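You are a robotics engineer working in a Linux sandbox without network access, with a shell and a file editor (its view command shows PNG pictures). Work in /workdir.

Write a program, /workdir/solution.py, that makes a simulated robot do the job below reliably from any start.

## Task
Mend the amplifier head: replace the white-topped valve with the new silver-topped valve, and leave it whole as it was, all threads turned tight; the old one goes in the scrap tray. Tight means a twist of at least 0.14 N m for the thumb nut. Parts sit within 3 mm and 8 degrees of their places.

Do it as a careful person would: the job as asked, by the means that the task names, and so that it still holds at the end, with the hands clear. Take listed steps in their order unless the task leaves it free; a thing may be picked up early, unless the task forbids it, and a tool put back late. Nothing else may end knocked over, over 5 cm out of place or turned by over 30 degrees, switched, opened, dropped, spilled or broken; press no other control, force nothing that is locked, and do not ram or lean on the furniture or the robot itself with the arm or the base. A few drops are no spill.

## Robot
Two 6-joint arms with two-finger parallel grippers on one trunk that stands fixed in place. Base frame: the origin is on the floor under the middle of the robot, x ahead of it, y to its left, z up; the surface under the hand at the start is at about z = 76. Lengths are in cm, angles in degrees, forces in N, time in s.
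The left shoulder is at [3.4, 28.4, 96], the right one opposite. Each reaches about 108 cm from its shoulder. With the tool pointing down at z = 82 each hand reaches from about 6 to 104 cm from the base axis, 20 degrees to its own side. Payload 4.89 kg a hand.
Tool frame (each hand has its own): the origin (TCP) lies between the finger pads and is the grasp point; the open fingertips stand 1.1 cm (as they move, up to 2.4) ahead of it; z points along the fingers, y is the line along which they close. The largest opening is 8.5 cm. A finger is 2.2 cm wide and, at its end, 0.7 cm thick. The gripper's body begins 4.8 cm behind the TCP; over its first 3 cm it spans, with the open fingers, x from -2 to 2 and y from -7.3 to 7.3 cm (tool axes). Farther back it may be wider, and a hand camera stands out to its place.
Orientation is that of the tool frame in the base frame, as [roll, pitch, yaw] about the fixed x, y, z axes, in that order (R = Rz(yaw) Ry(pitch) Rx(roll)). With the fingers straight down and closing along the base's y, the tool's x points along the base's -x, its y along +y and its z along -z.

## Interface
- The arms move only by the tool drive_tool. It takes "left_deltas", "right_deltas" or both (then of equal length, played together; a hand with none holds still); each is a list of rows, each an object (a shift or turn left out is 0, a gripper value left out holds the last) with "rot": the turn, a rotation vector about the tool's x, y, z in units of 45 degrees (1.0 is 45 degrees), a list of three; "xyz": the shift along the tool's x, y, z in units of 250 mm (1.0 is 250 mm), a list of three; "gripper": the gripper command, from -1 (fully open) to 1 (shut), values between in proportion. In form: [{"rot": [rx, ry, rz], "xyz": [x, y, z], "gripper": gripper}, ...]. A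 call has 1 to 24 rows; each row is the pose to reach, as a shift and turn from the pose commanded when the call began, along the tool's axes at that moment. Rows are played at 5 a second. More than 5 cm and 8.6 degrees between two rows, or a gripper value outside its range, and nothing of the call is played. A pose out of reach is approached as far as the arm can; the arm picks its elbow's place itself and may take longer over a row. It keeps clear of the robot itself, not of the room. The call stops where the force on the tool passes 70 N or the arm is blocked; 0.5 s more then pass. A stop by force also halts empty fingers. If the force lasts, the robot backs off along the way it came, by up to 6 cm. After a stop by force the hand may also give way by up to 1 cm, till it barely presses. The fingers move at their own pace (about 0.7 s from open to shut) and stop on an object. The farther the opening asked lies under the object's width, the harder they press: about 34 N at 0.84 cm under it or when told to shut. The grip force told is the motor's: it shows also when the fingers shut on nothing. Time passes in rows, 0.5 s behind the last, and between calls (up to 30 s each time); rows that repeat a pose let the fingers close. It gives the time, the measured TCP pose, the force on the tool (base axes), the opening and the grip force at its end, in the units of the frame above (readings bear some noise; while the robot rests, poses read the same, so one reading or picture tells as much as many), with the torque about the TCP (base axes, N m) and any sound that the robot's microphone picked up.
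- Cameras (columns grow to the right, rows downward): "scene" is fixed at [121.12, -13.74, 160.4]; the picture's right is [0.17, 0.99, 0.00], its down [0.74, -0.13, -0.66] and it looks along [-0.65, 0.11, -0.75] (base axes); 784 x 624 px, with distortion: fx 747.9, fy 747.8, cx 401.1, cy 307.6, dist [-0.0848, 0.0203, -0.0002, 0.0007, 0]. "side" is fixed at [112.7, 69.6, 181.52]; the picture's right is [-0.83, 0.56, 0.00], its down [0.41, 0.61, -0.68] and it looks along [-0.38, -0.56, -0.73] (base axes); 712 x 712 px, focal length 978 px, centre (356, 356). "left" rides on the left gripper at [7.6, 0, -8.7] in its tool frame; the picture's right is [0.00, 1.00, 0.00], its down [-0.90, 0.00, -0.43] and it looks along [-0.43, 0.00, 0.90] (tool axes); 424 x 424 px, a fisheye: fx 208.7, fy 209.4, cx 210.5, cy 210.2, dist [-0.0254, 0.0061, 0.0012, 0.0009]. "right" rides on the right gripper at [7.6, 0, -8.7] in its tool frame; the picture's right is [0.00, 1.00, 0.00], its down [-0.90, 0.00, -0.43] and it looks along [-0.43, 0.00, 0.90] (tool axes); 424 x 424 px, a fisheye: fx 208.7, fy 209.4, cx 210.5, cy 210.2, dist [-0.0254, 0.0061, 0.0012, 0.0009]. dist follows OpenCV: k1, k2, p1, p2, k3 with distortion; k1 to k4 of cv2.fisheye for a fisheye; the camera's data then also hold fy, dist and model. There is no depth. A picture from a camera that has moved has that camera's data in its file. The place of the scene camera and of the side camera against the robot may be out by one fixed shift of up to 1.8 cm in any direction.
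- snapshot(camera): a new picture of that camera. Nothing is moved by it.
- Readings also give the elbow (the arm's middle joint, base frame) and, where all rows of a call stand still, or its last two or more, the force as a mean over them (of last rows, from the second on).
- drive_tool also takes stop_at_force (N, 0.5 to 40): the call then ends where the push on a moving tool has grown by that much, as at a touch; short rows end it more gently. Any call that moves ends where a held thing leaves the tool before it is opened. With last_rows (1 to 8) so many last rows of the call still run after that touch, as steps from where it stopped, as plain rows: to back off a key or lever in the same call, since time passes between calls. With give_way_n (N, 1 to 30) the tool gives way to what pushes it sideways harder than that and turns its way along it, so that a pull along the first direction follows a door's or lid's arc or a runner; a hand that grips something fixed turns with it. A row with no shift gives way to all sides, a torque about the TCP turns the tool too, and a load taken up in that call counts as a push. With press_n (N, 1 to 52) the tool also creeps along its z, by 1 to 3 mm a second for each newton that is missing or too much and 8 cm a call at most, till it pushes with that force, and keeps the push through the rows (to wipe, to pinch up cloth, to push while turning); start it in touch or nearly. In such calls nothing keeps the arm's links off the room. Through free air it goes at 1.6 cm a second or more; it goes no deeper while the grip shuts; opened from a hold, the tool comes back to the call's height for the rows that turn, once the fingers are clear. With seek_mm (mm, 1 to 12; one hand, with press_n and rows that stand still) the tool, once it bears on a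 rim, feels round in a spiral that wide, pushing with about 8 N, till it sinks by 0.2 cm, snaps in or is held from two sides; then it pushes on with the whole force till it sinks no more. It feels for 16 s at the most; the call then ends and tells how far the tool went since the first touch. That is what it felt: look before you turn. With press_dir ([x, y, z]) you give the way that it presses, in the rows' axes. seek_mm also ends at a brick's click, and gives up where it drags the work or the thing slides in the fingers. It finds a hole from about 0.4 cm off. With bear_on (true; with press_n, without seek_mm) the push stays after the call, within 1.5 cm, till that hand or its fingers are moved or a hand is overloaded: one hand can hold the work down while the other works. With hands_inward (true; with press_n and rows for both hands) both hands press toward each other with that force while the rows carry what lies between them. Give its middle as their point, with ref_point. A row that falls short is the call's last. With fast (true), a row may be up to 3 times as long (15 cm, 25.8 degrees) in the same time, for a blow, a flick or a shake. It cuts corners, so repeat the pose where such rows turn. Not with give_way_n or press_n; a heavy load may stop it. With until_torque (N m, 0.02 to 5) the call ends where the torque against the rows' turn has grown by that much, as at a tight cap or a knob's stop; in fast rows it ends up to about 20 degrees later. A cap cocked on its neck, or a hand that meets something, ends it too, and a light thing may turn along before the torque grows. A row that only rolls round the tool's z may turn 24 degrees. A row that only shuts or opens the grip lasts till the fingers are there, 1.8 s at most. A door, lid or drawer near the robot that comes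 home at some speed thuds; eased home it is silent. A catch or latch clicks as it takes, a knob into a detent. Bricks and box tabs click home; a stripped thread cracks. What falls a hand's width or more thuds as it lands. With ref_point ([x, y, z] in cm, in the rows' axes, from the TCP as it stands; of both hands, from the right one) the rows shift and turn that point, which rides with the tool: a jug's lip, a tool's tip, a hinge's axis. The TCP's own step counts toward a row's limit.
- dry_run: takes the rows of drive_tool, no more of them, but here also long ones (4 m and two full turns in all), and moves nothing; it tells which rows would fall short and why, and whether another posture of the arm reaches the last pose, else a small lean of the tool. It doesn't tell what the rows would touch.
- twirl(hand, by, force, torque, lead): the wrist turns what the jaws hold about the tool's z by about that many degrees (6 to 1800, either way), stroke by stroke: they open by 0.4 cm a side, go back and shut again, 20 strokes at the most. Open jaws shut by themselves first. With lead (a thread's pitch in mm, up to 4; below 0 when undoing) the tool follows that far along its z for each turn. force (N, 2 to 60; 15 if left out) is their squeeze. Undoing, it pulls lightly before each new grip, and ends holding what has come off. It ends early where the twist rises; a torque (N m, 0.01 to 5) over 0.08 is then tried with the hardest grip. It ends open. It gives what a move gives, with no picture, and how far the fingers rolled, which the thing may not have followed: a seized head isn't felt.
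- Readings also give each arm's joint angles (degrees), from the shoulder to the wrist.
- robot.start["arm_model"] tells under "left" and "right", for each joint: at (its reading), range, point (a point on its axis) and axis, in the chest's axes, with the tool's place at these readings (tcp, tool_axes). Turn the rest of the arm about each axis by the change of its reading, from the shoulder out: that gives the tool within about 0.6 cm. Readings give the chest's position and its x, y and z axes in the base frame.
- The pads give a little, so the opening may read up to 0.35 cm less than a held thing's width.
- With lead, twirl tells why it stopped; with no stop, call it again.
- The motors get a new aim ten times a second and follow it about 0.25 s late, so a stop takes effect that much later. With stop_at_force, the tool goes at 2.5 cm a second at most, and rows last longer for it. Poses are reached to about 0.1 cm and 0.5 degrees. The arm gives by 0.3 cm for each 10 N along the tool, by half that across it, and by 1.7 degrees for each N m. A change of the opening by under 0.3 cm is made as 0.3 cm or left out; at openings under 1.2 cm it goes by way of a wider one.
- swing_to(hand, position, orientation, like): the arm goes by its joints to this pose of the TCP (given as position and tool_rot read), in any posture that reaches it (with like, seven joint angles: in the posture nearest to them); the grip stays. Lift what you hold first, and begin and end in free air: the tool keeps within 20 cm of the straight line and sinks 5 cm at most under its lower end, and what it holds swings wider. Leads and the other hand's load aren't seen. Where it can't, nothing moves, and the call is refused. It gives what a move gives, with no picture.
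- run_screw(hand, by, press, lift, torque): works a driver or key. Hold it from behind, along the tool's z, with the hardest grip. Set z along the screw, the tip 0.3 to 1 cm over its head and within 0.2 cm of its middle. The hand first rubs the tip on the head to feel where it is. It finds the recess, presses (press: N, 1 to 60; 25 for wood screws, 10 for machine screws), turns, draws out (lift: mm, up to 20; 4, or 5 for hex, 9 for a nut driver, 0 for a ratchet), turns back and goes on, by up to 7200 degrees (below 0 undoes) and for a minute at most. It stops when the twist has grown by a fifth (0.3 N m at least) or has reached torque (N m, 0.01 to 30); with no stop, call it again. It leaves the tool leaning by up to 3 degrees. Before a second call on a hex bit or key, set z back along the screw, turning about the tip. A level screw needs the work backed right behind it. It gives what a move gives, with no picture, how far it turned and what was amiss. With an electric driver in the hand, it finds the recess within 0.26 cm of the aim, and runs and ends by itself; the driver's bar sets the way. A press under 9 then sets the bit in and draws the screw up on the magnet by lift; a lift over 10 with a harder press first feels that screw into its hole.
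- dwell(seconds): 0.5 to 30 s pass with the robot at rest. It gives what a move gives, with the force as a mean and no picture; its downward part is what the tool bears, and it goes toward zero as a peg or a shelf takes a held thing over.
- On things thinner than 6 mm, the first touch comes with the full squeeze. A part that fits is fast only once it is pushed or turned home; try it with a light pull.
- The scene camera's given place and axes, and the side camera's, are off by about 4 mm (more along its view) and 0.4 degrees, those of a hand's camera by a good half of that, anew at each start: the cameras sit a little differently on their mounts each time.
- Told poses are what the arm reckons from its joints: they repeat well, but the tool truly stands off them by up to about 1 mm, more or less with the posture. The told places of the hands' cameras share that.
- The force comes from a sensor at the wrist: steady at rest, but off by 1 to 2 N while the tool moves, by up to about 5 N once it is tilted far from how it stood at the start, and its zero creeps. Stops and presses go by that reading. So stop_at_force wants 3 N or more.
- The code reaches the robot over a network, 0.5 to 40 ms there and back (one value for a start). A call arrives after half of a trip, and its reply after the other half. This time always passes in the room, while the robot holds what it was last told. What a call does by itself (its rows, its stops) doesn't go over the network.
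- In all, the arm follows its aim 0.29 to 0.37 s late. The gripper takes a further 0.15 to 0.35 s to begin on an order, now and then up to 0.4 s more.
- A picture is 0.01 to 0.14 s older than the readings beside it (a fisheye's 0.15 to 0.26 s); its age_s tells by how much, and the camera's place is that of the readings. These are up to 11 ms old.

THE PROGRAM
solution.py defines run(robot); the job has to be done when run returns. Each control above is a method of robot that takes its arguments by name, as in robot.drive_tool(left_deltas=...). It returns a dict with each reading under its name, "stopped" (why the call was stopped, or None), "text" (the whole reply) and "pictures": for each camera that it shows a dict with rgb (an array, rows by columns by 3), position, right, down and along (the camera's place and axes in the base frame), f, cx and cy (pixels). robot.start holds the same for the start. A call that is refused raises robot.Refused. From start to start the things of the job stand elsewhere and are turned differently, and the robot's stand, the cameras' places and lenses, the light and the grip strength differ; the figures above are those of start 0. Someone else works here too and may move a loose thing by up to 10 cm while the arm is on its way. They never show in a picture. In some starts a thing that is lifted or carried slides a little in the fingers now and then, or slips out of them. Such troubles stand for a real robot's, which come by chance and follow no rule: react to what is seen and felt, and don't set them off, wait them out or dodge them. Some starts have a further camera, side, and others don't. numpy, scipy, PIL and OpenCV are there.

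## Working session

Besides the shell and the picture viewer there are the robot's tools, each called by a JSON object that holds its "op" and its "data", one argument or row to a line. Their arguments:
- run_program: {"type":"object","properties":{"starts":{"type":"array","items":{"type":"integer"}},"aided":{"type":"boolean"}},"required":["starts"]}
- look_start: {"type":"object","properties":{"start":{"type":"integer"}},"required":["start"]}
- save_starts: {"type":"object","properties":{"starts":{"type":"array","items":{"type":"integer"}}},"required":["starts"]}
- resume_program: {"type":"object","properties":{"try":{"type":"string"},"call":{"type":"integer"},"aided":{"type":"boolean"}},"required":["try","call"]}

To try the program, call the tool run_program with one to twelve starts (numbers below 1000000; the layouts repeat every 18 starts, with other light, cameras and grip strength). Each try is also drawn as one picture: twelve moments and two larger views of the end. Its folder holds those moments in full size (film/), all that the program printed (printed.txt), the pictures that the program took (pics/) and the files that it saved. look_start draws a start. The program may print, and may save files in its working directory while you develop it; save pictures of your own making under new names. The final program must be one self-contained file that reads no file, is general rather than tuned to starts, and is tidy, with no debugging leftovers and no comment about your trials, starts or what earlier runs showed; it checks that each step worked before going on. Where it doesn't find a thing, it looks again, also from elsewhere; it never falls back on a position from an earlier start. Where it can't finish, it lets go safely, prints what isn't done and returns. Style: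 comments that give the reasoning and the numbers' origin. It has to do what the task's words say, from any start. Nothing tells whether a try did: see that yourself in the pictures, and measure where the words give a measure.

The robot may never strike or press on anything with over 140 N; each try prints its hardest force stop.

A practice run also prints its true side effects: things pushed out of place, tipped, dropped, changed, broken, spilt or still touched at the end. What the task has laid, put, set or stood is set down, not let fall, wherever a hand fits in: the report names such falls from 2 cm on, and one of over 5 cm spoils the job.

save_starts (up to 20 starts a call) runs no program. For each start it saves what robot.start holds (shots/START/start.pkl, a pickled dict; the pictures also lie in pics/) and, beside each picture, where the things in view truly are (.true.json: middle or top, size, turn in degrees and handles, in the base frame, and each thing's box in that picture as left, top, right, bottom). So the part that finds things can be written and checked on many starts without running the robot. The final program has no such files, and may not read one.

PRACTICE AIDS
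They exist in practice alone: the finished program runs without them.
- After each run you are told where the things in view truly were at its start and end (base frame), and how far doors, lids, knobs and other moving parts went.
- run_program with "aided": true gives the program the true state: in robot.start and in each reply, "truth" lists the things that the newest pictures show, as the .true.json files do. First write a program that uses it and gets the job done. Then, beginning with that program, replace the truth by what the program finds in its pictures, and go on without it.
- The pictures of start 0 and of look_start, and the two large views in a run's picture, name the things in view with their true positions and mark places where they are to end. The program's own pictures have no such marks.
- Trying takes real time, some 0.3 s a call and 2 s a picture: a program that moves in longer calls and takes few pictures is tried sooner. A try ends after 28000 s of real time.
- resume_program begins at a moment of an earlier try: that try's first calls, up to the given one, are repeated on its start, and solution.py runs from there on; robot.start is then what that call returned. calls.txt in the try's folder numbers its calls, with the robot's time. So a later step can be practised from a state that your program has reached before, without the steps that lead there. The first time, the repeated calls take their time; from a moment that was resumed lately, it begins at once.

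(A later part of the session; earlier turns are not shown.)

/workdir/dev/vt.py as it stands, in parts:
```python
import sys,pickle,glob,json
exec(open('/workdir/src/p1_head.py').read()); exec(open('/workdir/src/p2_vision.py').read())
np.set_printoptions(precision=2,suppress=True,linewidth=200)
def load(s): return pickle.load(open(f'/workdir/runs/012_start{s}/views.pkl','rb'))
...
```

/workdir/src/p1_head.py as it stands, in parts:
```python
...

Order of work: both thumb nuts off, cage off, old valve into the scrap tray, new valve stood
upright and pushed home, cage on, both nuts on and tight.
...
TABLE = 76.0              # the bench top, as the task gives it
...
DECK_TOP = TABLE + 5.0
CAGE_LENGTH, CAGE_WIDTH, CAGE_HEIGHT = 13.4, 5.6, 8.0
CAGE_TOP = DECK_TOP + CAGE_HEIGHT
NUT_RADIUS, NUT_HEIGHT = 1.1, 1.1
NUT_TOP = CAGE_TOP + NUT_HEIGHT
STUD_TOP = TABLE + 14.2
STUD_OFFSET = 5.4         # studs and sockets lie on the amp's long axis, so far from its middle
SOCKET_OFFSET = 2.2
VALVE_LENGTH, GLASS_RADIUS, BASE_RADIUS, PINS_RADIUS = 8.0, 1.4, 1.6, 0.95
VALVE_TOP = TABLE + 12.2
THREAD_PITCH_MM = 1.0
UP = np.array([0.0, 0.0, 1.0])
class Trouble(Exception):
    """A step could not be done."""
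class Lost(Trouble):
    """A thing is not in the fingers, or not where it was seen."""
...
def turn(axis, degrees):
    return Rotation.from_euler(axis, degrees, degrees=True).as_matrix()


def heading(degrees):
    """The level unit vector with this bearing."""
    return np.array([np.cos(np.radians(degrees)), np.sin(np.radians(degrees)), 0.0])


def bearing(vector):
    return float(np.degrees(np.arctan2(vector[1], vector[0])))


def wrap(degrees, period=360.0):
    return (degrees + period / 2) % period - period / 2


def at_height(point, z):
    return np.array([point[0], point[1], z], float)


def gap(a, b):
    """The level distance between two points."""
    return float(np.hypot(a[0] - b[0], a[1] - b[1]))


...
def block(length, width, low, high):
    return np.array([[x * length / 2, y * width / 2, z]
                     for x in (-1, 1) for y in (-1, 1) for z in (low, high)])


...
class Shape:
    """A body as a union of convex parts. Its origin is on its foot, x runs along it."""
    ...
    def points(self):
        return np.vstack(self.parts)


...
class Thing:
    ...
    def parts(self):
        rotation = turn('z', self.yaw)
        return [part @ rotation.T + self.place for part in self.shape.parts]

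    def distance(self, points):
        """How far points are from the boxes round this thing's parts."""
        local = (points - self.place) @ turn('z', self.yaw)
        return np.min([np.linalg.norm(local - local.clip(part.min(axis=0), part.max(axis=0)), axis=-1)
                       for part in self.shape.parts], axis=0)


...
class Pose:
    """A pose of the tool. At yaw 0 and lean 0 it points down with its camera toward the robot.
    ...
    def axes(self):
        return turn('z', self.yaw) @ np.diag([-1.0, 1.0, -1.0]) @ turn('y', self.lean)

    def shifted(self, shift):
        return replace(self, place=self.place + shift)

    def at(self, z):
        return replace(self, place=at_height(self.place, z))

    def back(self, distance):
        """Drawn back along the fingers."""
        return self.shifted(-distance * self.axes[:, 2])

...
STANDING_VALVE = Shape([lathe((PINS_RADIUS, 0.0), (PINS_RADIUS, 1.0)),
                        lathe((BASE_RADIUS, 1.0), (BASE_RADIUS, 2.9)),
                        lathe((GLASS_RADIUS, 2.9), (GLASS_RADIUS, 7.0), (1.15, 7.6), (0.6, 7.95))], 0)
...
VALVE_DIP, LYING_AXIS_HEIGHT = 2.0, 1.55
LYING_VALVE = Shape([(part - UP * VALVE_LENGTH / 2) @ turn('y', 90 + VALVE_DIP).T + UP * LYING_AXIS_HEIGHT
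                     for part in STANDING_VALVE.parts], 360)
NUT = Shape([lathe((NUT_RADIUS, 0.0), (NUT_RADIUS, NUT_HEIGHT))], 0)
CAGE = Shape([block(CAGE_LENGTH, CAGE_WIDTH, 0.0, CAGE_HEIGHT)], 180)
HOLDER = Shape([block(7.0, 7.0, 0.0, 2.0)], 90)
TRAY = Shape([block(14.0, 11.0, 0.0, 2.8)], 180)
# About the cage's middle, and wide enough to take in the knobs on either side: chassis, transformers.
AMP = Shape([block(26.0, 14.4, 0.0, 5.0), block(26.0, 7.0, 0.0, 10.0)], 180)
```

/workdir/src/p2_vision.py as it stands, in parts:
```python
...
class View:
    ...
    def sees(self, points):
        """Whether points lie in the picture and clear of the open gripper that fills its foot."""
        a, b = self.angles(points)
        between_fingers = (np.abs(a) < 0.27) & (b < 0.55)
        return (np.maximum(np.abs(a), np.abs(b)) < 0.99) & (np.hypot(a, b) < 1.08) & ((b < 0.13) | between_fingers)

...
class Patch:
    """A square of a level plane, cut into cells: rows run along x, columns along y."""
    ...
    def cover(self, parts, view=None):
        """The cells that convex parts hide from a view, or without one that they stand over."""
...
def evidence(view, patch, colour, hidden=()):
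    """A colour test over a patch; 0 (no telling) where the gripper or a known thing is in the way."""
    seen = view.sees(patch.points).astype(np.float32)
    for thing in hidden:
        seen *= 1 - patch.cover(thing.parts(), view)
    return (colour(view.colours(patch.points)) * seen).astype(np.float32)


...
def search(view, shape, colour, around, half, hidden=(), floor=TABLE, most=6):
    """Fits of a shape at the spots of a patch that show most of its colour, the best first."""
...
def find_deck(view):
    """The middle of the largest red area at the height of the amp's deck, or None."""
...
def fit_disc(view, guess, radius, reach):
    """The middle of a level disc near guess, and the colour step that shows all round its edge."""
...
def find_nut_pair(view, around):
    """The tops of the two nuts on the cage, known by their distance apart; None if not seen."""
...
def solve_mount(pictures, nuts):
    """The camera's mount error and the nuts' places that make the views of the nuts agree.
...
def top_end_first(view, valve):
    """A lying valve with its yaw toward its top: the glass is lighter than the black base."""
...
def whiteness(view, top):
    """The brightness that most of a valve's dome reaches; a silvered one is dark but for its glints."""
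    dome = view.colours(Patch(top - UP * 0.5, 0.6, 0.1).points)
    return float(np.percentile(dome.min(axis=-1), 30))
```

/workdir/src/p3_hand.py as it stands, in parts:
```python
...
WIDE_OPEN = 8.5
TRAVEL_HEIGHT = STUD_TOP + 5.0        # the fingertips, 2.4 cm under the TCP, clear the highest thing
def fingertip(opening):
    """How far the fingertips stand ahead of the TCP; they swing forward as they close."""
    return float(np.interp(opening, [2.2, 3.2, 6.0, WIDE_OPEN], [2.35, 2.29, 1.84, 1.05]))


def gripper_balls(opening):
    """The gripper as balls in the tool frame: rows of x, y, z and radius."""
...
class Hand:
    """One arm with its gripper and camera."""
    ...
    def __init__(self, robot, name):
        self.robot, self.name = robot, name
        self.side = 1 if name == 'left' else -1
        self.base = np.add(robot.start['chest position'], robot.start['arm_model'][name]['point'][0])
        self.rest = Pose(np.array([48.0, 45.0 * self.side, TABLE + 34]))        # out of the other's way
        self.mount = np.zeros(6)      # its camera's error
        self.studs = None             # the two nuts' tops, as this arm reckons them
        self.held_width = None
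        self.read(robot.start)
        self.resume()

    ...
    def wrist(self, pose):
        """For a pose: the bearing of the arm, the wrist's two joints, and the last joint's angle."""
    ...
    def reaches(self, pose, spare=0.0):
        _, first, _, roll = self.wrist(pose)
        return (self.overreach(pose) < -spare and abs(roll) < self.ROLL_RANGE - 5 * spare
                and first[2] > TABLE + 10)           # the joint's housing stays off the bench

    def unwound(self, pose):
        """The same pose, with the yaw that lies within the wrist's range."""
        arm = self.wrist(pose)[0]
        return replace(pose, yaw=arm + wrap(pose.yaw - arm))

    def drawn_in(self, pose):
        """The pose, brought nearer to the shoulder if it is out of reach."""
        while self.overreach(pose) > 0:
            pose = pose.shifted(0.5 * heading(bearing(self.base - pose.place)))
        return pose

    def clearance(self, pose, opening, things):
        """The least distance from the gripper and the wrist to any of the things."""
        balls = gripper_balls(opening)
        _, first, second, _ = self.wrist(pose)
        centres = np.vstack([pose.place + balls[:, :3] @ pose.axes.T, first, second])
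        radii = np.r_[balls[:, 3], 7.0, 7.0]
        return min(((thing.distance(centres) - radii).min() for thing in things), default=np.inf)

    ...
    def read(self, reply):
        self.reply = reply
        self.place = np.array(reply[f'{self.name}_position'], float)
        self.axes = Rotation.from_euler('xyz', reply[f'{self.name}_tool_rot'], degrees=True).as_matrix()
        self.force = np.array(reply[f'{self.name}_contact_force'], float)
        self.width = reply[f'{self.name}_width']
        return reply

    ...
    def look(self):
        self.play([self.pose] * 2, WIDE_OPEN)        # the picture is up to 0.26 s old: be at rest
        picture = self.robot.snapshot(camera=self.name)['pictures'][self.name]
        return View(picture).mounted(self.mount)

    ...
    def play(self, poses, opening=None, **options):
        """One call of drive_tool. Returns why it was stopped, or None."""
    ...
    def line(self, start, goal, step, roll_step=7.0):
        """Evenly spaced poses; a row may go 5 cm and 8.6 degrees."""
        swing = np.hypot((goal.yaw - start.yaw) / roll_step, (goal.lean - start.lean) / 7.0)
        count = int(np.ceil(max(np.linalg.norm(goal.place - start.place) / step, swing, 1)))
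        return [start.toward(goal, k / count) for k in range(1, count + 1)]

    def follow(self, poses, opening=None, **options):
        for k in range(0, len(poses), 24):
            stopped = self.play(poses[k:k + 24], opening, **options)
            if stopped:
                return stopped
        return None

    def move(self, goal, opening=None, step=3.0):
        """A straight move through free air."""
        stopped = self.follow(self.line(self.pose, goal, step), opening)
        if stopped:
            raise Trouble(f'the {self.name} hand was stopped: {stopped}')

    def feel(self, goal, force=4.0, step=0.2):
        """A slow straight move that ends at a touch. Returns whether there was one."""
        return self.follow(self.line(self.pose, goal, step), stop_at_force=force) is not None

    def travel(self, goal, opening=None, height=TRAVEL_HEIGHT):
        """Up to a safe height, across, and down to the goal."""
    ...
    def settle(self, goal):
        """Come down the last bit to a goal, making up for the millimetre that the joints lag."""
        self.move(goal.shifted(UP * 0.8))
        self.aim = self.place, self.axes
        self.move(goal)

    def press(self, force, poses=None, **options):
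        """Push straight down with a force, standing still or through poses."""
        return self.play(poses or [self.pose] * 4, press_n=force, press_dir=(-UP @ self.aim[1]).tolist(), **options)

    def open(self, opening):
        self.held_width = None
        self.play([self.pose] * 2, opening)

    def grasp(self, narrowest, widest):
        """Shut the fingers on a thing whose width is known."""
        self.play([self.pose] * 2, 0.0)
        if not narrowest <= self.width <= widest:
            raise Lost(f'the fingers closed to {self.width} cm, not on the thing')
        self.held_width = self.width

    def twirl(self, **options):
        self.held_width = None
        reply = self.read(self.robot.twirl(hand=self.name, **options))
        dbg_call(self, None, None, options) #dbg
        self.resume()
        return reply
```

```bash
cd /workdir; python3 - <<'EOF'
s=open('src/p1_head.py').read()
s=s.replace('''# About the cage's middle, and wide enough to take in the knobs on either side: chassis, transformers.
AMP = Shape([block(26.0, 14.4, 0.0, 5.0), block(26.0, 7.0, 0.0, 10.0)], 180)
''','''# About the cage's middle: the chassis (wide enough for the knobs, on whichever side they are),
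# the transformers, and the row of valves and studs.
AMP = Shape([block(26.0, 14.4, 0.0, 5.0), block(26.0, 7.0, 0.0, 10.0), block(11.6, 3.2, 0.0, 14.2)], 180)
''')
open('src/p1_head.py','w').write(s)
s=open('src/p3_hand.py').read()
s=s.replace('''    def clearance(self, pose, opening, things):
        """The least distance from the gripper and the wrist to any of the things."""
        balls = gripper_balls(opening)
        _, first, second, _ = self.wrist(pose)
        centres = np.vstack([pose.place + balls[:, :3] @ pose.axes.T, first, second])
        radii = np.r_[balls[:, 3], 7.0, 7.0]
''','''    def clearance(self, pose, opening, things, load=np.empty((0, 3))):
        """The least distance to any of the things from gripper, wrist and load (points in the tool frame)."""
        balls = gripper_balls(opening)
        _, first, second, _ = self.wrist(pose)
        centres = np.vstack([first, second, pose.place + np.vstack([balls[:, :3], load]) @ pose.axes.T])
        radii = np.r_[7.0, 7.0, balls[:, 3], np.zeros(len(load))]
''')
s=s.replace('''        self.held_width = None
        self.read(robot.start)''','''        self.held_width = None
        self.load = None              # points of what it holds, in the tool frame
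        self.read(robot.start)''')
s=s.replace('''    def grasp(self, narrowest, widest):
        """Shut the fingers on a thing whose width is known."""
        self.play([self.pose] * 2, 0.0)
        if not narrowest <= self.width <= widest:
            raise Lost(f'the fingers closed to {self.width} cm, not on the thing')
        self.held_width = self.width
''','''    def grasp(self, thing, width):
        """Shut the fingers on a thing that is about so wide."""
        self.play([self.pose] * 2, 0.0)
        if abs(self.width - width) > 0.5:
            raise Lost(f'the fingers closed to {self.width} cm, not on the thing')
        self.held_width = self.width
        self.load = (np.vstack(thing.parts()) - self.pose.place) @ self.pose.axes

    def lowest(self, pose):
        """How low the load reaches at a pose."""
        return pose.place[2] + (self.load @ pose.axes[2]).min()
''')
open('src/p3_hand.py','w').write(s)
s=open('src/p1_head.py').read()
s=s.replace('''    return np.array([[x * length / 2, y * width / 2, z]
                     for x in (-1, 1) for y in (-1, 1) for z in (low, high)])
''','''    """Points along the long edges of a box."""
    return np.array([[x * length / 2, y * width / 2, z]
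                     for x in np.linspace(-1, 1, 7) for y in (-1, 1) for z in (low, high)])
''')
open('src/p1_head.py','w').write(s)
EOF
cat > src/p4_job.py <<'EOF'

# ------------------------------------------------------------------------------------------ job

GOOD_FIT = 0.42           # true outlines score 0.5 to 0.8, chance ones under 0.4
NUT_GRIP = 2.55           # the TCP over a gripped nut's foot: the fingertips end 0.2 cm above it
VALVE_GRIP = 5.6          # the pads' middle over a standing valve's foot, on the glass
PAD_MIDDLE = 1.65         # ahead of the TCP, with the fingers nearly shut
SLANT = 45.0              # half of the quarter turn that stands a lying valve up
TIGHT = 0.22              # N m; half as much again as the task's 0.14


def attempt(step, *arguments, times=4):
    """Do a step, and begin it anew when a thing slips or is not where it was."""
    for left in reversed(range(times)):
        try:
            return step(*arguments)
        except Lost as trouble:
            dbg('again', step.__name__, trouble) #dbg
            if not left:
                raise


class Job:

    def __init__(self, robot):
        self.hands = self.right, self.left = Hand(robot, 'right'), Hand(robot, 'left')
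        self.things = {}          # by name, all that is known to stand on the bench
        self.bench = Patch([65.0, 0.0, TABLE], 60, 0.5)
        self.bare = np.zeros(self.bench.points.shape[:2], bool)
        self.cage_feel = None     # the hand and pose that touched the seated cage, and the height felt
        self.nut_feel = {}

    # ---- looking

    def use(self, hand):
        """Get the other hand out of this one's way."""
        for other in self.hands:
            if other is not hand and gap(other.pose.place, other.rest.place) > 1:
                other.travel(other.rest, WIDE_OPEN)
        return hand

    def nearer_hand(self, place):
        return min(self.hands, key=lambda hand: gap(hand.base, place))

    def others(self, *names):
        return [thing for name, thing in self.things.items() if name not in names]

    def look_at(self, hand, place, yaw=0.0, height=TRAVEL_HEIGHT):
        """A view from over a place. It also brings the map of the bench up to date."""
        pose = Pose(at_height(place + 1.5 * heading(yaw), height), yaw)
        self.use(hand).travel(hand.drawn_in(hand.unwound(pose)), WIDE_OPEN)
        view = hand.look()
        if 'amp' in self.things:
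            self.note_bench(view)
        return view

    def note_bench(self, view):
        tall = [self.things[name] for name in ('amp', 'cage') if name in self.things]
        for name, shape, colour in (('holder', HOLDER, is_pale), ('tray', TRAY, is_yellow)):
            for thing in search(view, shape, colour, view.position, 25, tall, most=2)[:1]:
                if thing.score > 0.5 and view.sees(np.vstack(thing.parts())).all():
                    self.things[name] = thing
        near = np.linalg.norm((self.bench.points - view.position)[..., :2], axis=-1) < 1.1 * (view.position[2] - TABLE)
        wood = evidence(view, self.bench, is_bench, self.things.values()) * near
        self.bare = np.where(np.abs(wood) > 0.2, wood > 0, self.bare)

    def find(self, name, shapes, colour, around):
        """Find a loose thing on the bench: first around a place, then all round the amp."""
        amp = self.things['amp']
        self.things.pop(name, None)
        tall = [self.things[other] for other in ('amp', 'cage') if other in self.things]
        places = [around] + [amp.place + along * heading(amp.yaw) + across * heading(amp.yaw + 90)
                             for along, across in ((22, 0), (0, 10), (-22, 0), (38, 0), (15, -14), (-15, -14))]
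        for place in places:
            view = self.look_at(self.nearer_hand(place), place, height=TABLE + 24)
            fits = [thing for shape in shapes for thing in search(view, shape, colour, place, 22, tall)]
            dbg('find', name, [(f.place, f.yaw, f.score) for f in fits if f.score > 0.3]) #dbg
            for guess in sorted(fits, key=lambda thing: -thing.score)[:3]:
                if guess.score > GOOD_FIT - 0.05 and (thing := self.confirm(guess, colour, tall)):
                    self.things[name] = thing
                    dbg_truth(name, thing) #dbg
                    return thing
        raise Trouble(f'the {name} is not to be found')

    def confirm(self, guess, colour, hidden):
        """Look from two sides: only the right shape at the right height fits both views in one place."""
        hand = self.nearer_hand(guess.place)
        fits = []
        for yaw in (0, -80 * hand.side):
            view = self.look_at(hand, guess.place, yaw)
            thing = fit(view, guess, colour, 2.0, hidden)
            fits.append(top_end_first(view, thing) if thing.shape is LYING_VALVE else thing)
        first, second = fits
        twist = wrap(second.yaw - first.yaw, guess.shape.period or 360)
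        dbg('confirm', [(f.place, f.yaw, f.score) for f in fits]) #dbg
        if min(first.score, second.score) < GOOD_FIT or gap(first.place, second.place) > 0.9 or abs(twist) > 15:
            return None
        return Thing(guess.shape, (first.place + second.place) / 2, first.yaw + twist / 2, second.score)

    def survey(self):
        """Find the amp by its red deck and its nuts, and learn each camera's error."""
        for hand, place in ((self.right, (70, -8)), (self.left, (70, 20)), (self.right, (55, -30))):
            deck = find_deck(self.look_at(hand, at_height(place, TABLE), height=TABLE + 32))
            if deck is not None:
                break
        else:
            raise Trouble('the amplifier is not to be found')
        for hand in self.hands:
            self.calibrate(hand, deck)
            first, second = hand.studs
            middle, yaw = (first + second) / 2, bearing(second - first)
            self.things['amp'] = Thing(AMP, at_height(middle, TABLE), yaw)
            self.things['cage'] = Thing(CAGE, at_height(middle, DECK_TOP), yaw)
            for aside in (8, 24):
                self.look_at(hand, middle + [-4.0, aside * hand.side, 0.0], height=TABLE + 26)

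    def calibrate(self, hand, deck):
        for yaw, height in ((0, 8), (-70, 6), (70, 6), (0, 12)):
            view = self.look_at(hand, deck + [0.0, 4.0 * hand.side, 0.0], yaw, NUT_TOP + height)
            nuts = find_nut_pair(view, deck)
            if nuts:
                break
        else:
            raise Trouble('the thumb nuts are not to be found')
        # From just over its own nut, where the hand will work: the arm's error changes with its posture.
        over = Pose(nuts[self.hands.index(hand)] + UP * 3.4)
        pictures = [view.picture]
        for turned in (-135, -45, 45, 135):
            pose = hand.drawn_in(replace(over, yaw=hand.wrist(over)[0] + turned))
            hand.travel(pose, WIDE_OPEN, height=over.place[2])
            pictures.append(hand.look().picture)
        hand.mount, hand.studs, misses = solve_mount(pictures, nuts)
        dbg('mount', hand.name, hand.mount, hand.studs, misses) #dbg
        if np.median(misses) > 0.08:
            raise Trouble('the views of the nuts disagree')

    # ---- taking, carrying and setting down

    def free_spot(self, shape, yaw, near, margin, plan, leave_out):
        """The first answer of plan(spot) over the spots of bare bench with room for a shape, nearest first."""
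        taken = self.bench.cover([part for thing in self.others(leave_out) for part in thing.parts()]) > 0
        bare = self.bare.copy()
        if leave_out in self.things:                 # the bench under the thing itself counts as bare
            own = self.bench.cover(self.things[leave_out].parts()) > 0
            bare |= ndimage.binary_dilation(own, iterations=4)
        room = ndimage.distance_transform_edt(ndimage.binary_closing(bare) & ~taken) * self.bench.cell
        size = np.ptp(shape.points, axis=0)
        foot = Patch(np.zeros(3), size[0], self.bench.cell).cover(Thing(shape, np.zeros(3), yaw).parts()) > 0.3
        spots = self.bench.points[::2, ::2][ndimage.minimum_filter(room, footprint=foot)[::2, ::2] >= margin]
        for spot in spots[np.argsort(np.linalg.norm((spots - near)[:, :2], axis=1))][:400]:
            if (answer := plan(spot)) is not None:
                return answer
        return None

    def fits(self, hand, pose, opening, name, spare=0.3):
        """Whether a hand can come to a pose along its fingers, clear of all but the named thing."""
        others = self.others(name)
        return (hand.reaches(pose, spare) and hand.reaches(pose.back(6), spare)
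                and min(hand.clearance(pose.back(d), opening, others) for d in (0, 2, 4, 6)) > spare)

    def take(self, hand, name, pose, opening, width, refit):
        """Grip a loose thing at pose. It may have been moved, so look once more from just short of it."""
        thing = self.things[name]
        hover = pose.back(6)
        while hand.clearance(hover, WIDE_OPEN, self.others(name)) < 0.5:
            hover = hover.back(1)
        self.use(hand).travel(hover, WIDE_OPEN)
        seen = refit(hand.look(), thing)
        dbg('take', name, thing.place, thing.yaw, '->', seen.place, seen.yaw, seen.score); dbg_truth(name, seen) #dbg
        if seen.score < GOOD_FIT - 0.05 or gap(seen.place, thing.place) > 1.0:
            raise Lost(f'the {name} is no longer where it was')
        twist = wrap(seen.yaw - thing.yaw, 180) if thing.shape.period else 0.0
        pose = Pose(seen.place + turn('z', twist) @ (pose.place - thing.place), pose.yaw + twist, pose.lean)
        self.close_on(hand, seen, pose, opening, width)
        del self.things[name]

    def close_on(self, hand, thing, pose, opening, width):
        hand.move(pose.back(5), opening)
        hand.open(opening)
        hand.aim = hand.place, hand.axes             # makes up for what the joints lag
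        try:
            if hand.feel(pose, force=6.0, step=0.4):
                raise Lost('the fingers met something on their way down')
            hand.grasp(thing, width)
        except Lost:
            hand.open(opening)
            hand.move(hand.pose.back(5))
            raise

    def carry(self, hand, goal):
        """Take the load to a pose, no higher than needed: what slips then falls least."""
        things = list(self.things.values())
        height = max(hand.pose.place[2], goal.place[2])
        while height < TABLE + 30:
            way = [hand.drawn_in(pose) for pose in hand.line(hand.pose.at(height), goal.at(height), 1.5)]
            if all(hand.lowest(pose) > TABLE + 1.5 and hand.clearance(pose, hand.width, things, hand.load) > 0.9
                   for pose in way):
                break
            height += 0.5
        hand.travel(goal, height=height)

    def set_down(self, hand, pose, opening, floor=TABLE):
        """Set the load down by touch under a pose, let go and draw back."""
        pose = pose.shifted(UP * (floor - hand.lowest(pose)))
        self.carry(hand, pose.shifted(UP * 2.5))
        if not hand.feel(pose.shifted(-UP * 0.8), force=3.5):
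            raise Trouble('there is nothing to set it on')
        dbg('set down at', hand.place - pose.place) #dbg
        hand.open(opening)
        hand.move(hand.pose.back(2), step=0.5)
        hand.move(hand.pose.back(4))

    def park(self, hand, name, shape, yaw, near, opening):
        """Put an upright load down on the free spot nearest to a place."""
        foot = hand.pose.place + hand.pose.axes @ hand.load.mean(axis=0)
        foot[2] = hand.lowest(hand.pose)

        def plan(spot):
            pose = hand.pose.shifted(spot - foot)
            pose = hand.unwound(replace(pose, yaw=0.0)) if not shape.period and not pose.lean else pose
            return (spot, pose) if self.fits(hand, pose, opening, name, 0.8) else None

        found = self.free_spot(shape, yaw, near, 2.5, plan, name) or self.free_spot(shape, yaw, near, 1.0, plan, name)
        if found is None:
            raise Trouble(f'there is no room for the {name}')
        self.set_down(hand, found[1], opening)
        self.things[name] = Thing(shape, found[0], yaw)

    def stance(self, points, yaw, hands):
        """A hand, yaw and lean for a grip from above that reach all points. Leaning adds to the reach."""
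        for lean in (0, 8, 16, 24):
            options = [(hand, [hand.unwound(Pose(point, either, lean)) for point in points])
                       for hand in hands for either in (yaw, yaw + 180)]
            for hand, poses in sorted(options, key=lambda o: (hands.index(o[0]), abs(o[0].wrist(o[1][0])[3]))):
                if all(hand.reaches(pose) for pose in poses):
                    return hand, poses[0].yaw, lean
        raise Trouble('neither hand reaches there')

    def feel_height(self, hand, pose, opening):
        """Rest the fingertips on what is under them near a pose; returns the TCP's height then."""
        self.use(hand).travel(pose.shifted(UP * 1.5), opening, height=min(TRAVEL_HEIGHT, pose.place[2] + 3.5))
        hand.open(opening)
        if not hand.feel(pose.shifted(-UP * 1.0), step=0.15):
            return -np.inf
        hand.press(4)
        return hand.place[2]

    def in_front(self, across, along):
        """A place on the robot's side of the amp."""
        amp = self.things['amp']
        return amp.place + across * heading(amp.yaw + 90) + along * heading(amp.yaw)

    # ---- the new valve, from lying to standing

    def find_new_valve(self):
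        around = self.things['new valve'].place if 'new valve' in self.things else self.in_front(0, 24)
        return self.find('new valve', (LYING_VALVE, STANDING_VALVE), is_grey, around)

    def refit_grey(self, view, thing):
        return fit(view, thing, is_grey, 1.5, [self.things['amp']])

    def slanted_grip(self, hand, valve, spare):
        """The pose that takes a lying valve by its glass from its top end, or None if it can't be had."""
        grip = valve.place + UP * LYING_AXIS_HEIGHT + 1.2 * heading(valve.yaw)
        pose = hand.unwound(Pose(grip, valve.yaw, SLANT).back(PAD_MIDDLE))
        return pose if self.fits(hand, pose, 4.6, 'new valve', spare) and hand.reaches(pose.at(TRAVEL_HEIGHT)) else None

    def stand_new_valve(self):
        """Get the new valve onto its pins, where a hand can take it by its top."""
        for _ in range(10):
            valve = self.find_new_valve()
            if valve.shape is STANDING_VALVE:
                return valve
            hand = self.nearer_hand(valve.place)
            try:
                if pose := self.slanted_grip(hand, valve, 0.5):
                    self.stand_up(hand, valve, pose)
                elif not self.lay_handily(hand, valve):
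                    self.make_room(hand, valve)
            except Lost as trouble:
                dbg('again stand', trouble) #dbg
                self.things.setdefault('new valve', valve)
        raise Trouble('the new valve does not stand up')

    def stand_up(self, hand, valve, grip):
        lean = SLANT - 90 - VALVE_DIP
        foot = (valve.place + UP * (LYING_AXIS_HEIGHT + 0.14) - VALVE_LENGTH / 2 * heading(valve.yaw) - grip.place) @ grip.axes

        def plan(spot):
            arm = hand.wrist(Pose(spot))[0]
            for yaw in sorted(arm + np.arange(-120, 121, 30), key=lambda yaw: abs(yaw - grip.yaw)):
                pose = Pose(spot - Pose(spot, yaw, lean).axes @ foot, yaw, lean)
                if (self.fits(hand, pose, 4.6, 'new valve', 1.0) and hand.reaches(pose.at(TRAVEL_HEIGHT))
                        and self.fits(hand, Pose(spot + UP * 8, arm), WIDE_OPEN, 'new valve', 1.0)):
                    return spot, pose
            return None

        found = self.free_spot(STANDING_VALVE, 0, valve.place, 3.5, plan, 'new valve')
        if found is None:
            raise Trouble('there is no room to stand the new valve')
        self.take(hand, 'new valve', grip, 4.6, 2 * GLASS_RADIUS, self.refit_grey)
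        self.set_down(hand, found[1], 4.6)
        self.things['new valve'] = Thing(STANDING_VALVE, found[0])

    def lay_handily(self, hand, valve):
        """Take the lying valve from above and lay it where and how the slanted grip can be had."""
        height = UP * (NUT_GRIP + 0.15)
        grips = [(along, hand.unwound(Pose(valve.place + height + along * heading(valve.yaw), valve.yaw + flip)))
                 for along in (0.3, 1.3, -1.9, 2.2) for flip in (0, 180)]
        grips = [(along, pose) for along, pose in grips if self.fits(hand, pose, 4.2, 'new valve', 0.15)]
        if not grips:
            return False
        options = []
        for yaw in np.arange(0, 360, 22.5):
            def plan(spot):
                laid = Thing(LYING_VALVE, spot, yaw)
                if self.slanted_grip(hand, laid, 2.0):
                    for along, grip in grips:
                        pose = hand.unwound(Pose(spot + height + along * heading(yaw), grip.yaw + yaw - valve.yaw))
                        if self.fits(hand, pose, 4.6, 'new valve', 1.0):
                            return gap(spot, valve.place) + abs(pose.yaw - grip.yaw) / 30, laid, along, grip, pose
                return None
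            options.append(self.free_spot(LYING_VALVE, yaw, valve.place, 3.0, plan, 'new valve'))
        options = [option for option in options if option]
        if not options:
            raise Trouble('there is no room to turn the new valve')
        _, laid, along, grip, pose = min(options, key=lambda option: option[0])
        self.take(hand, 'new valve', grip, 4.2, GLASS_RADIUS + BASE_RADIUS, self.refit_grey)
        self.set_down(hand, pose, 4.6)
        self.things['new valve'] = laid
        return True

    def make_room(self, hand, valve):
        """No finger fits between the valve and the holder: slide the holder a little away."""
        holder = self.things.get('holder')
        if holder is None or holder.distance(np.vstack(valve.parts())).min() > 2.0:
            raise Trouble('the new valve lies where the fingers do not fit')
        aside = heading(valve.yaw + 90)
        shift = 2.0 * aside * np.sign((holder.place - valve.place) @ aside)
        grips = [hand.unwound(Pose(holder.place + UP * 2.0, holder.yaw + turned)) for turned in (0, 90, 180, 270)]
        grips = [pose for pose in grips if self.fits(hand, pose, WIDE_OPEN, 'holder', 0.15)
                 and self.fits(hand, pose.shifted(shift), WIDE_OPEN, 'holder', 0.15)]
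        if not grips:
            raise Trouble('the new valve lies where the fingers do not fit')
        grip = max(grips, key=lambda pose: hand.clearance(pose, WIDE_OPEN, self.others('holder')))
        self.take(hand, 'holder', grip, WIDE_OPEN, 7.0, lambda view, thing: replace(
            seen := fit(view, thing, is_pale, 1.5), yaw=thing.yaw + wrap(seen.yaw - thing.yaw, 90)))
        hand.feel(hand.pose.shifted(shift), force=8.0)
        hand.open(WIDE_OPEN)
        hand.move(hand.pose.back(5))
        self.things['holder'] = replace(holder, place=holder.place + shift)

    # ---- the nuts

    def spin(self, hand, stud, strokes, way):
        """Run a loose nut along its thread in long light strokes; way is 1 to undo and -1 to do up.

        The light grip slips before it could strain the thread. Returns whether the nut met resistance.
        """
        arm = hand.wrist(hand.pose)[0]
        for _ in range(strokes):
            start = Pose(at_height(stud, hand.pose.place[2]), arm - 150 * way)
            hand.open(3.2)
            hand.move(replace(start, yaw=hand.pose.yaw))
            hand.follow(hand.line(hand.pose, start, 1.0, roll_step=22))
            hand.play([start] * 2, 2 * NUT_RADIUS - 0.3)
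            end = replace(start, yaw=arm + 150 * way).shifted(UP * way * THREAD_PITCH_MM / 10 * 300 / 360)
            if hand.follow(hand.line(start, end, 1.0, roll_step=22), until_torque=0.08):
                return True
        return False

    def nut_off(self, i):
        hand = self.use(self.hands[i])
        stud = at_height(hand.studs[i], CAGE_TOP)
        grip = hand.unwound(Pose(stud + UP * NUT_GRIP))
        self.nut_feel[i] = self.feel_height(hand, grip.at(NUT_TOP + fingertip(1.3)), 1.3)
        dbg('nut felt', self.nut_feel[i]) #dbg
        hand.move(hand.pose.shifted(UP * 1.0))
        hand.open(3.6)
        hand.settle(grip)
        hand.twirl(by=-120, lead=-THREAD_PITCH_MM, force=15)
        self.spin(hand, stud, 6, 1)
        for _ in range(4):
            if 'come off' in (hand.twirl(by=-900, lead=-THREAD_PITCH_MM, force=15)['stopped'] or ''):
                break
        else:
            raise Trouble('a thumb nut does not come off')
        hand.grasp(Thing(NUT, hand.place - UP * NUT_GRIP), 2 * NUT_RADIUS)
        hand.move(Pose(stud + UP * (STUD_TOP + 1.2 - CAGE_TOP + NUT_GRIP), hand.pose.yaw), step=0.5)
        self.park(hand, f'nut {i}', NUT, 0, self.in_front(11.5, 11.5 * hand.side), 3.6)

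    def refit_nut(self, view, nut):
        nut = fit(view, nut, is_brass, 1.2)
        top, step = fit_disc(view, nut.place + UP * NUT_HEIGHT, NUT_RADIUS, 0.5)
        dbg('nut disc', nut.score, top - nut.place, step) #dbg
        return replace(nut, place=top - UP * NUT_HEIGHT)

    def nut_on(self, i):
        hand, name = self.use(self.hands[i]), f'nut {i}'
        nut = self.things[name]
        self.take(hand, name, hand.unwound(Pose(nut.place + UP * NUT_GRIP)), 3.6, 2 * NUT_RADIUS, self.refit_nut)
        stud = hand.studs[i]
        on_top = Pose(at_height(stud, STUD_TOP + NUT_GRIP), hand.pose.yaw)
        self.carry(hand, on_top.shifted(UP * 2.0))
        hand.settle(on_top.shifted(UP * 1.0))
        hand.feel(on_top.shifted(-UP * 1.2), step=0.15)
        dbg('nut touch', hand.place - on_top.place) #dbg
        if hand.place[2] > on_top.place[2] - 0.35:
            hand.press(6, seek_mm=4)
            dbg('nut seek', hand.place - on_top.place) #dbg
        hand.twirl(by=280, lead=THREAD_PITCH_MM, force=15, torque=TIGHT)
        self.spin(hand, stud, 5, -1)
        for _ in range(4):
            if 'torque' in (hand.twirl(by=900, lead=THREAD_PITCH_MM, force=15, torque=TIGHT)['stopped'] or ''):
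                break
        else:
            raise Trouble('a thumb nut does not tighten')
        hand.open(3.6)
        hand.move(hand.pose.shifted(UP * 2.5))
        felt = self.feel_height(hand, hand.unwound(Pose(at_height(stud, NUT_TOP + fingertip(1.3)))), 1.3)
        dbg('nut felt', felt, self.nut_feel[i]) #dbg
        hand.move(hand.pose.shifted(UP * 2.0))

    # ---- the cage

    def cage_seat(self, hand):
        return Thing(CAGE, at_height(hand.studs.mean(axis=0), DECK_TOP), bearing(hand.studs[1] - hand.studs[0]))

    def cage_stance(self):
        amp = self.things['amp']
        lifted = at_height(amp.place, STUD_TOP + CAGE_HEIGHT + 0.8)
        return self.stance([lifted], amp.yaw, sorted(self.hands, key=lambda hand: gap(hand.base, lifted)))

    def cage_grip(self, cage, yaw, lean):
        return Pose(cage.place + UP * (CAGE_HEIGHT - 1.7), yaw + wrap(cage.yaw - yaw, 180), lean).back(1.2)

    def feel_cage(self):
        """The height of the cage's top by each stud, as that stud's hand feels it."""
        heights = []
        for i, hand in enumerate(self.hands):
            pose = hand.unwound(Pose(at_height(hand.studs[i], CAGE_TOP + fingertip(3.0)), self.things['amp'].yaw))
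            heights.append(self.feel_height(hand, pose, 3.0))
            hand.move(hand.pose.shifted(UP * 2.0))
        dbg('cage felt', heights) #dbg
        return np.array(heights)

    def cage_off(self):
        hand, yaw, lean = self.cage_stance()
        self.cage_feel = self.feel_cage()
        cage = self.cage_seat(hand)
        grip = self.cage_grip(cage, yaw, lean)
        self.use(hand).travel(grip.back(5), WIDE_OPEN)
        self.close_on(hand, cage, grip, 7.5, CAGE_WIDTH)
        del self.things['cage']
        hand.move(hand.pose.shifted(UP * 2.0), step=0.4)
        self.park(hand, 'cage', CAGE, cage.yaw, self.in_front(13.2, 0), 7.5)

    def refit_cage(self, view, cage):
        seen = fit(view, cage, is_grey, 1.5, [self.things['amp']])
        ends = [seen.place + UP * CAGE_HEIGHT + end * STUD_OFFSET * heading(seen.yaw) for end in (-1, 1)]
        guess = min(ends, key=lambda end: gap(end, view.position))
        hole, step = fit_disc(view, guess, 0.42, 0.8)
        dbg('cage hole', seen.score, hole - guess, step) #dbg
        return replace(seen, place=seen.place + hole - guess)

    def cage_on(self):
        hand, yaw, lean = self.cage_stance()
        self.take(hand, 'cage', self.cage_grip(self.things['cage'], yaw, lean), 7.5, CAGE_WIDTH, self.refit_cage)
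        cage = self.cage_seat(hand)
        seat = self.cage_grip(cage, yaw, lean)
        self.carry(hand, seat.shifted(UP * (STUD_TOP + 1.0 - DECK_TOP)))
        if hand.feel(seat.shifted(UP * 3.0), step=0.5):
            raise Trouble('the cage does not go over the valves')
        hand.settle(seat.shifted(UP * 2.0))
        hand.feel(seat.shifted(-UP * 0.8), step=0.15)
        dbg('cage touch', hand.place - seat.place) #dbg
        if hand.place[2] > seat.place[2] + 0.7:
            hand.press(10, seek_mm=5)
            dbg('cage seek', hand.place - seat.place) #dbg
        hand.open(7.5)
        hand.move(hand.pose.back(5))
        self.things['cage'] = cage
        dbg_truth('cage', cage, hand) #dbg
        for _ in range(3):
            if all([self.seat_cage_end(i) for i in (0, 1)]):
                return
        raise Trouble('the cage does not sit down')

    def seat_cage_end(self, i):
        """Whether the cage is down at this stud. If it rides on the stud's shoulder, rub it about."""
        hand = self.hands[i]
        pose = hand.unwound(Pose(at_height(hand.studs[i], CAGE_TOP + fingertip(3.0)), self.things['amp'].yaw))
        high = self.feel_height(hand, pose, 3.0) - self.cage_feel[i]
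        dbg('cage end', i, high) #dbg
        if high > 0.1:
            star = [hand.pose.shifted(0.3 * heading(155 * k)) for k in range(7) for _ in range(3)]
            hand.press(5, star + [hand.pose] * 3)
            dbg('rubbed', hand.place[2] - self.cage_feel[i]) #dbg
        hand.move(hand.pose.shifted(UP * 2.0))
        return high <= 0.1

    # ---- the swap

    def socket(self, hand, end):
        """Where a seated valve's foot is; end is -1 or 1."""
        seat = self.cage_seat(hand)
        return at_height(seat.place + end * SOCKET_OFFSET * heading(seat.yaw), VALVE_TOP - VALVE_LENGTH)

    def find_white_top(self):
        hand = self.nearer_hand(self.things['amp'].place)
        for yaw in (0, 30, -30):
            view = self.look_at(hand, self.things['amp'].place, yaw)
            white = {end: whiteness(view, self.socket(hand, end) + UP * VALVE_LENGTH) for end in (-1, 1)}
            dbg('white', white) #dbg
            if max(white.values()) > 2 * min(white.values()):
                return max(white, key=white.get)
        raise Trouble('neither valve shows a white top')

    def old_valve_out(self, end):
        amp = self.things['amp']
        tray = self.find('tray', (TRAY,), is_yellow, self.things['tray'].place if 'tray' in self.things else amp.place)
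        hand = self.nearer_hand(tray.place)
        valve = Thing(STANDING_VALVE, self.socket(hand, end))
        _, yaw, lean = self.stance([valve.place + UP * (VALVE_GRIP + PAD_MIDDLE + 8)], amp.yaw, [hand])
        grip = Pose(valve.place + UP * VALVE_GRIP, yaw, lean).back(PAD_MIDDLE)
        foot = (valve.place - grip.place) @ grip.axes
        options = []
        for way in np.arange(0, 360, 15):
            pose = hand.unwound(Pose(at_height(tray.place, TABLE + 1.3) - 3.8 * heading(way), way, 60))
            pose = hand.unwound(pose.shifted(-pose.axes @ foot))
            if self.fits(hand, pose, 4.4, 'tray', 1.0) and hand.reaches(pose.at(TRAVEL_HEIGHT)):
                options.append(pose)
        if not options:
            raise Trouble('the scrap tray cannot be reached')
        self.use(hand).travel(grip.back(5), 4.6)
        self.close_on(hand, valve, grip, 4.6, 2 * GLASS_RADIUS)
        hand.move(hand.pose.shifted(UP * 2.0), step=0.4)
        self.set_down(hand, min(options, key=lambda pose: abs(pose.yaw - yaw)), 4.4, TABLE + 0.4)
        dbg_truth('white', tray, hand) #dbg

    def new_valve_in(self, end):
        amp = self.things['amp']
        valve = self.stand_new_valve()
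        over = self.socket(self.left, end) + UP * (VALVE_GRIP + PAD_MIDDLE + 8)
        hand, yaw, lean = self.stance([over, valve.place + UP * 14], amp.yaw, [self.nearer_hand(valve.place)])
        grips = [Pose(valve.place + UP * VALVE_GRIP, yaw + turned, lean).back(PAD_MIDDLE) for turned in (0, 45, -45, 90, -90)]
        grips = [pose for pose in grips if self.fits(hand, pose, 4.6, 'new valve')]
        if not grips:
            raise Trouble('the new valve stands where the fingers do not fit')
        self.take(hand, 'new valve', grips[0], 4.6, 2 * GLASS_RADIUS, self.refit_grey)
        seat = Pose(self.socket(hand, end) + UP * VALVE_GRIP, yaw, lean).back(PAD_MIDDLE)
        self.carry(hand, seat.shifted(UP * 4.0))
        hand.settle(seat.shifted(UP * 2.5))
        hand.feel(seat.shifted(-UP * 0.8), step=0.15)
        dbg('valve touch', hand.place - seat.place) #dbg
        if hand.place[2] > seat.place[2] + 0.5:
            hand.press(10, seek_mm=5)
            dbg('valve seek', hand.place - seat.place) #dbg
        hand.press(29, [hand.pose] * 10)
        dbg('valve pushed', hand.place - seat.place, hand.reply.get('heard')) #dbg
        hand.move(hand.pose.shifted(UP * 0.05))
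        hand.open(4.4)
        hand.move(hand.pose.back(5))
        dbg_truth('new valve', valve, hand) #dbg

    # ---- all of it

    def work(self):
        self.survey()
        self.stand_new_valve()
        for i in (1, 0):
            self.nut_off(i)
        self.cage_off()
        end = self.find_white_top()
        self.old_valve_out(end)
        attempt(self.new_valve_in, end)
        self.cage_on()
        for i in (1, 0):
            self.nut_on(i)
        self.use(None)


def run(robot):
    dbg_start(robot) #dbg
    job = Job(robot)
    try:
        job.work()
    except Trouble as trouble:
        dbg_fail() #dbg
        print(f'Not done: {trouble}.')
    dbg_end(job) #dbg
EOF
cat > src/dbg.py <<'EOF'

import time, traceback, pickle
np.set_printoptions(precision=2, suppress=True, linewidth=250, legacy='1.25')
_D = {'t': 0.0, 'n': 0, 'truth': [], 'log': None}
def _f(x):
    if isinstance(x, (float, np.floating)): return f'{x:.2f}'
    if isinstance(x, (list, tuple)): return '(' + ' '.join(_f(y) for y in x) + ')'
    if isinstance(x, dict): return ' '.join(f'{k}={_f(v)}' for k, v in x.items())
    return str(x)
def dbg(*a, mark='*'):
    if _D['log'] is None: _D['log'] = open('log.txt', 'w')
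    _D['log'].write(f"{mark}{_D['n']} [{_D['t']:.0f}] " + ' '.join(_f(x) for x in a) + '\n'); _D['log'].flush()
def dbg_start(robot):
    _D['robot'] = robot; _D['t0'] = time.time()
    for name in ('drive_tool', 'snapshot', 'twirl', 'dwell'):
        def wrapped(_g=getattr(robot, name), _name=name, **kw):
            r = _g(**kw); _D['n'] += 1
            _D['t'] = r.get('time_s', _D['t'])
            if _name == 'snapshot':
                _D['truth'] = r.get('truth', []); dbg('snap', kw['camera'], mark=' ')
            return r
        setattr(robot, name, wrapped)
def dbg_call(h, poses, opening, options):
    r = h.reply
    extra = {k: v for k, v in r.items() if k not in ('text', 'truth', 'pictures', 'time_s', 'stopped') and not k.startswith(('left_', 'right_', 'chest'))}
    goal = '' if poses is None else f'{len(poses)}x {poses[-1].place} {poses[-1].yaw:.0f} {poses[-1].lean:.0f} err {h.place - poses[-1].place}'
    dbg(h.name[0], goal or h.place, f'o={opening} w={h.width} gf={r[h.name + "_grasp_force"]} f={h.force} m={r[h.name + "_moment"][2]}', {k: v for k, v in options.items() if k != 'press_dir'}, extra, r['stopped'] or '', mark='!' if extra.get('heard') or (r['stopped'] and 'stop_at_force' not in options) or poses is None else ' ')
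def dbg_truth(name, thing, hand=None):
    if hand is not None: hand.robot.snapshot(camera=hand.name)
    key = {'new valve': 'silver', 'white': 'white', 'cage': 'valve cage', 'tray': 'scrap tray', 'holder': 'valve holder'}.get(name, 'thumb nut')
    t = [t for t in _D['truth'] if t['name'].startswith(key)]
    if hand is None and t: t = [min(t, key=lambda t: gap(t['centre'], thing.place))]
    dbg('  truth', name, thing.place, thing.yaw, [(np.array(x['centre']), x['yaw'], x['tilt']) for x in t])
def dbg_fail(): dbg(traceback.format_exc()[-1200:])
def dbg_end(job):
    dbg('END real', time.time() - _D['t0'])
EOF
cat > dev/build.sh <<'EOF'
#!/bin/bash
# build.sh dev|final
cd /workdir
if [ "$1" = final ]; then cat src/p[1-4]*.py | grep -v '#dbg' > solution.py; else cat src/p[1-4]*.py src/dbg.py $2 > solution.py; fi
python3 -m py_compile solution.py && wc -l solution.py
EOF
chmod +x dev/build.sh; dev/build.sh dev; python3 -m pyflakes solution.py 2>/dev/null | head
```

```text
1254 solution.py
```

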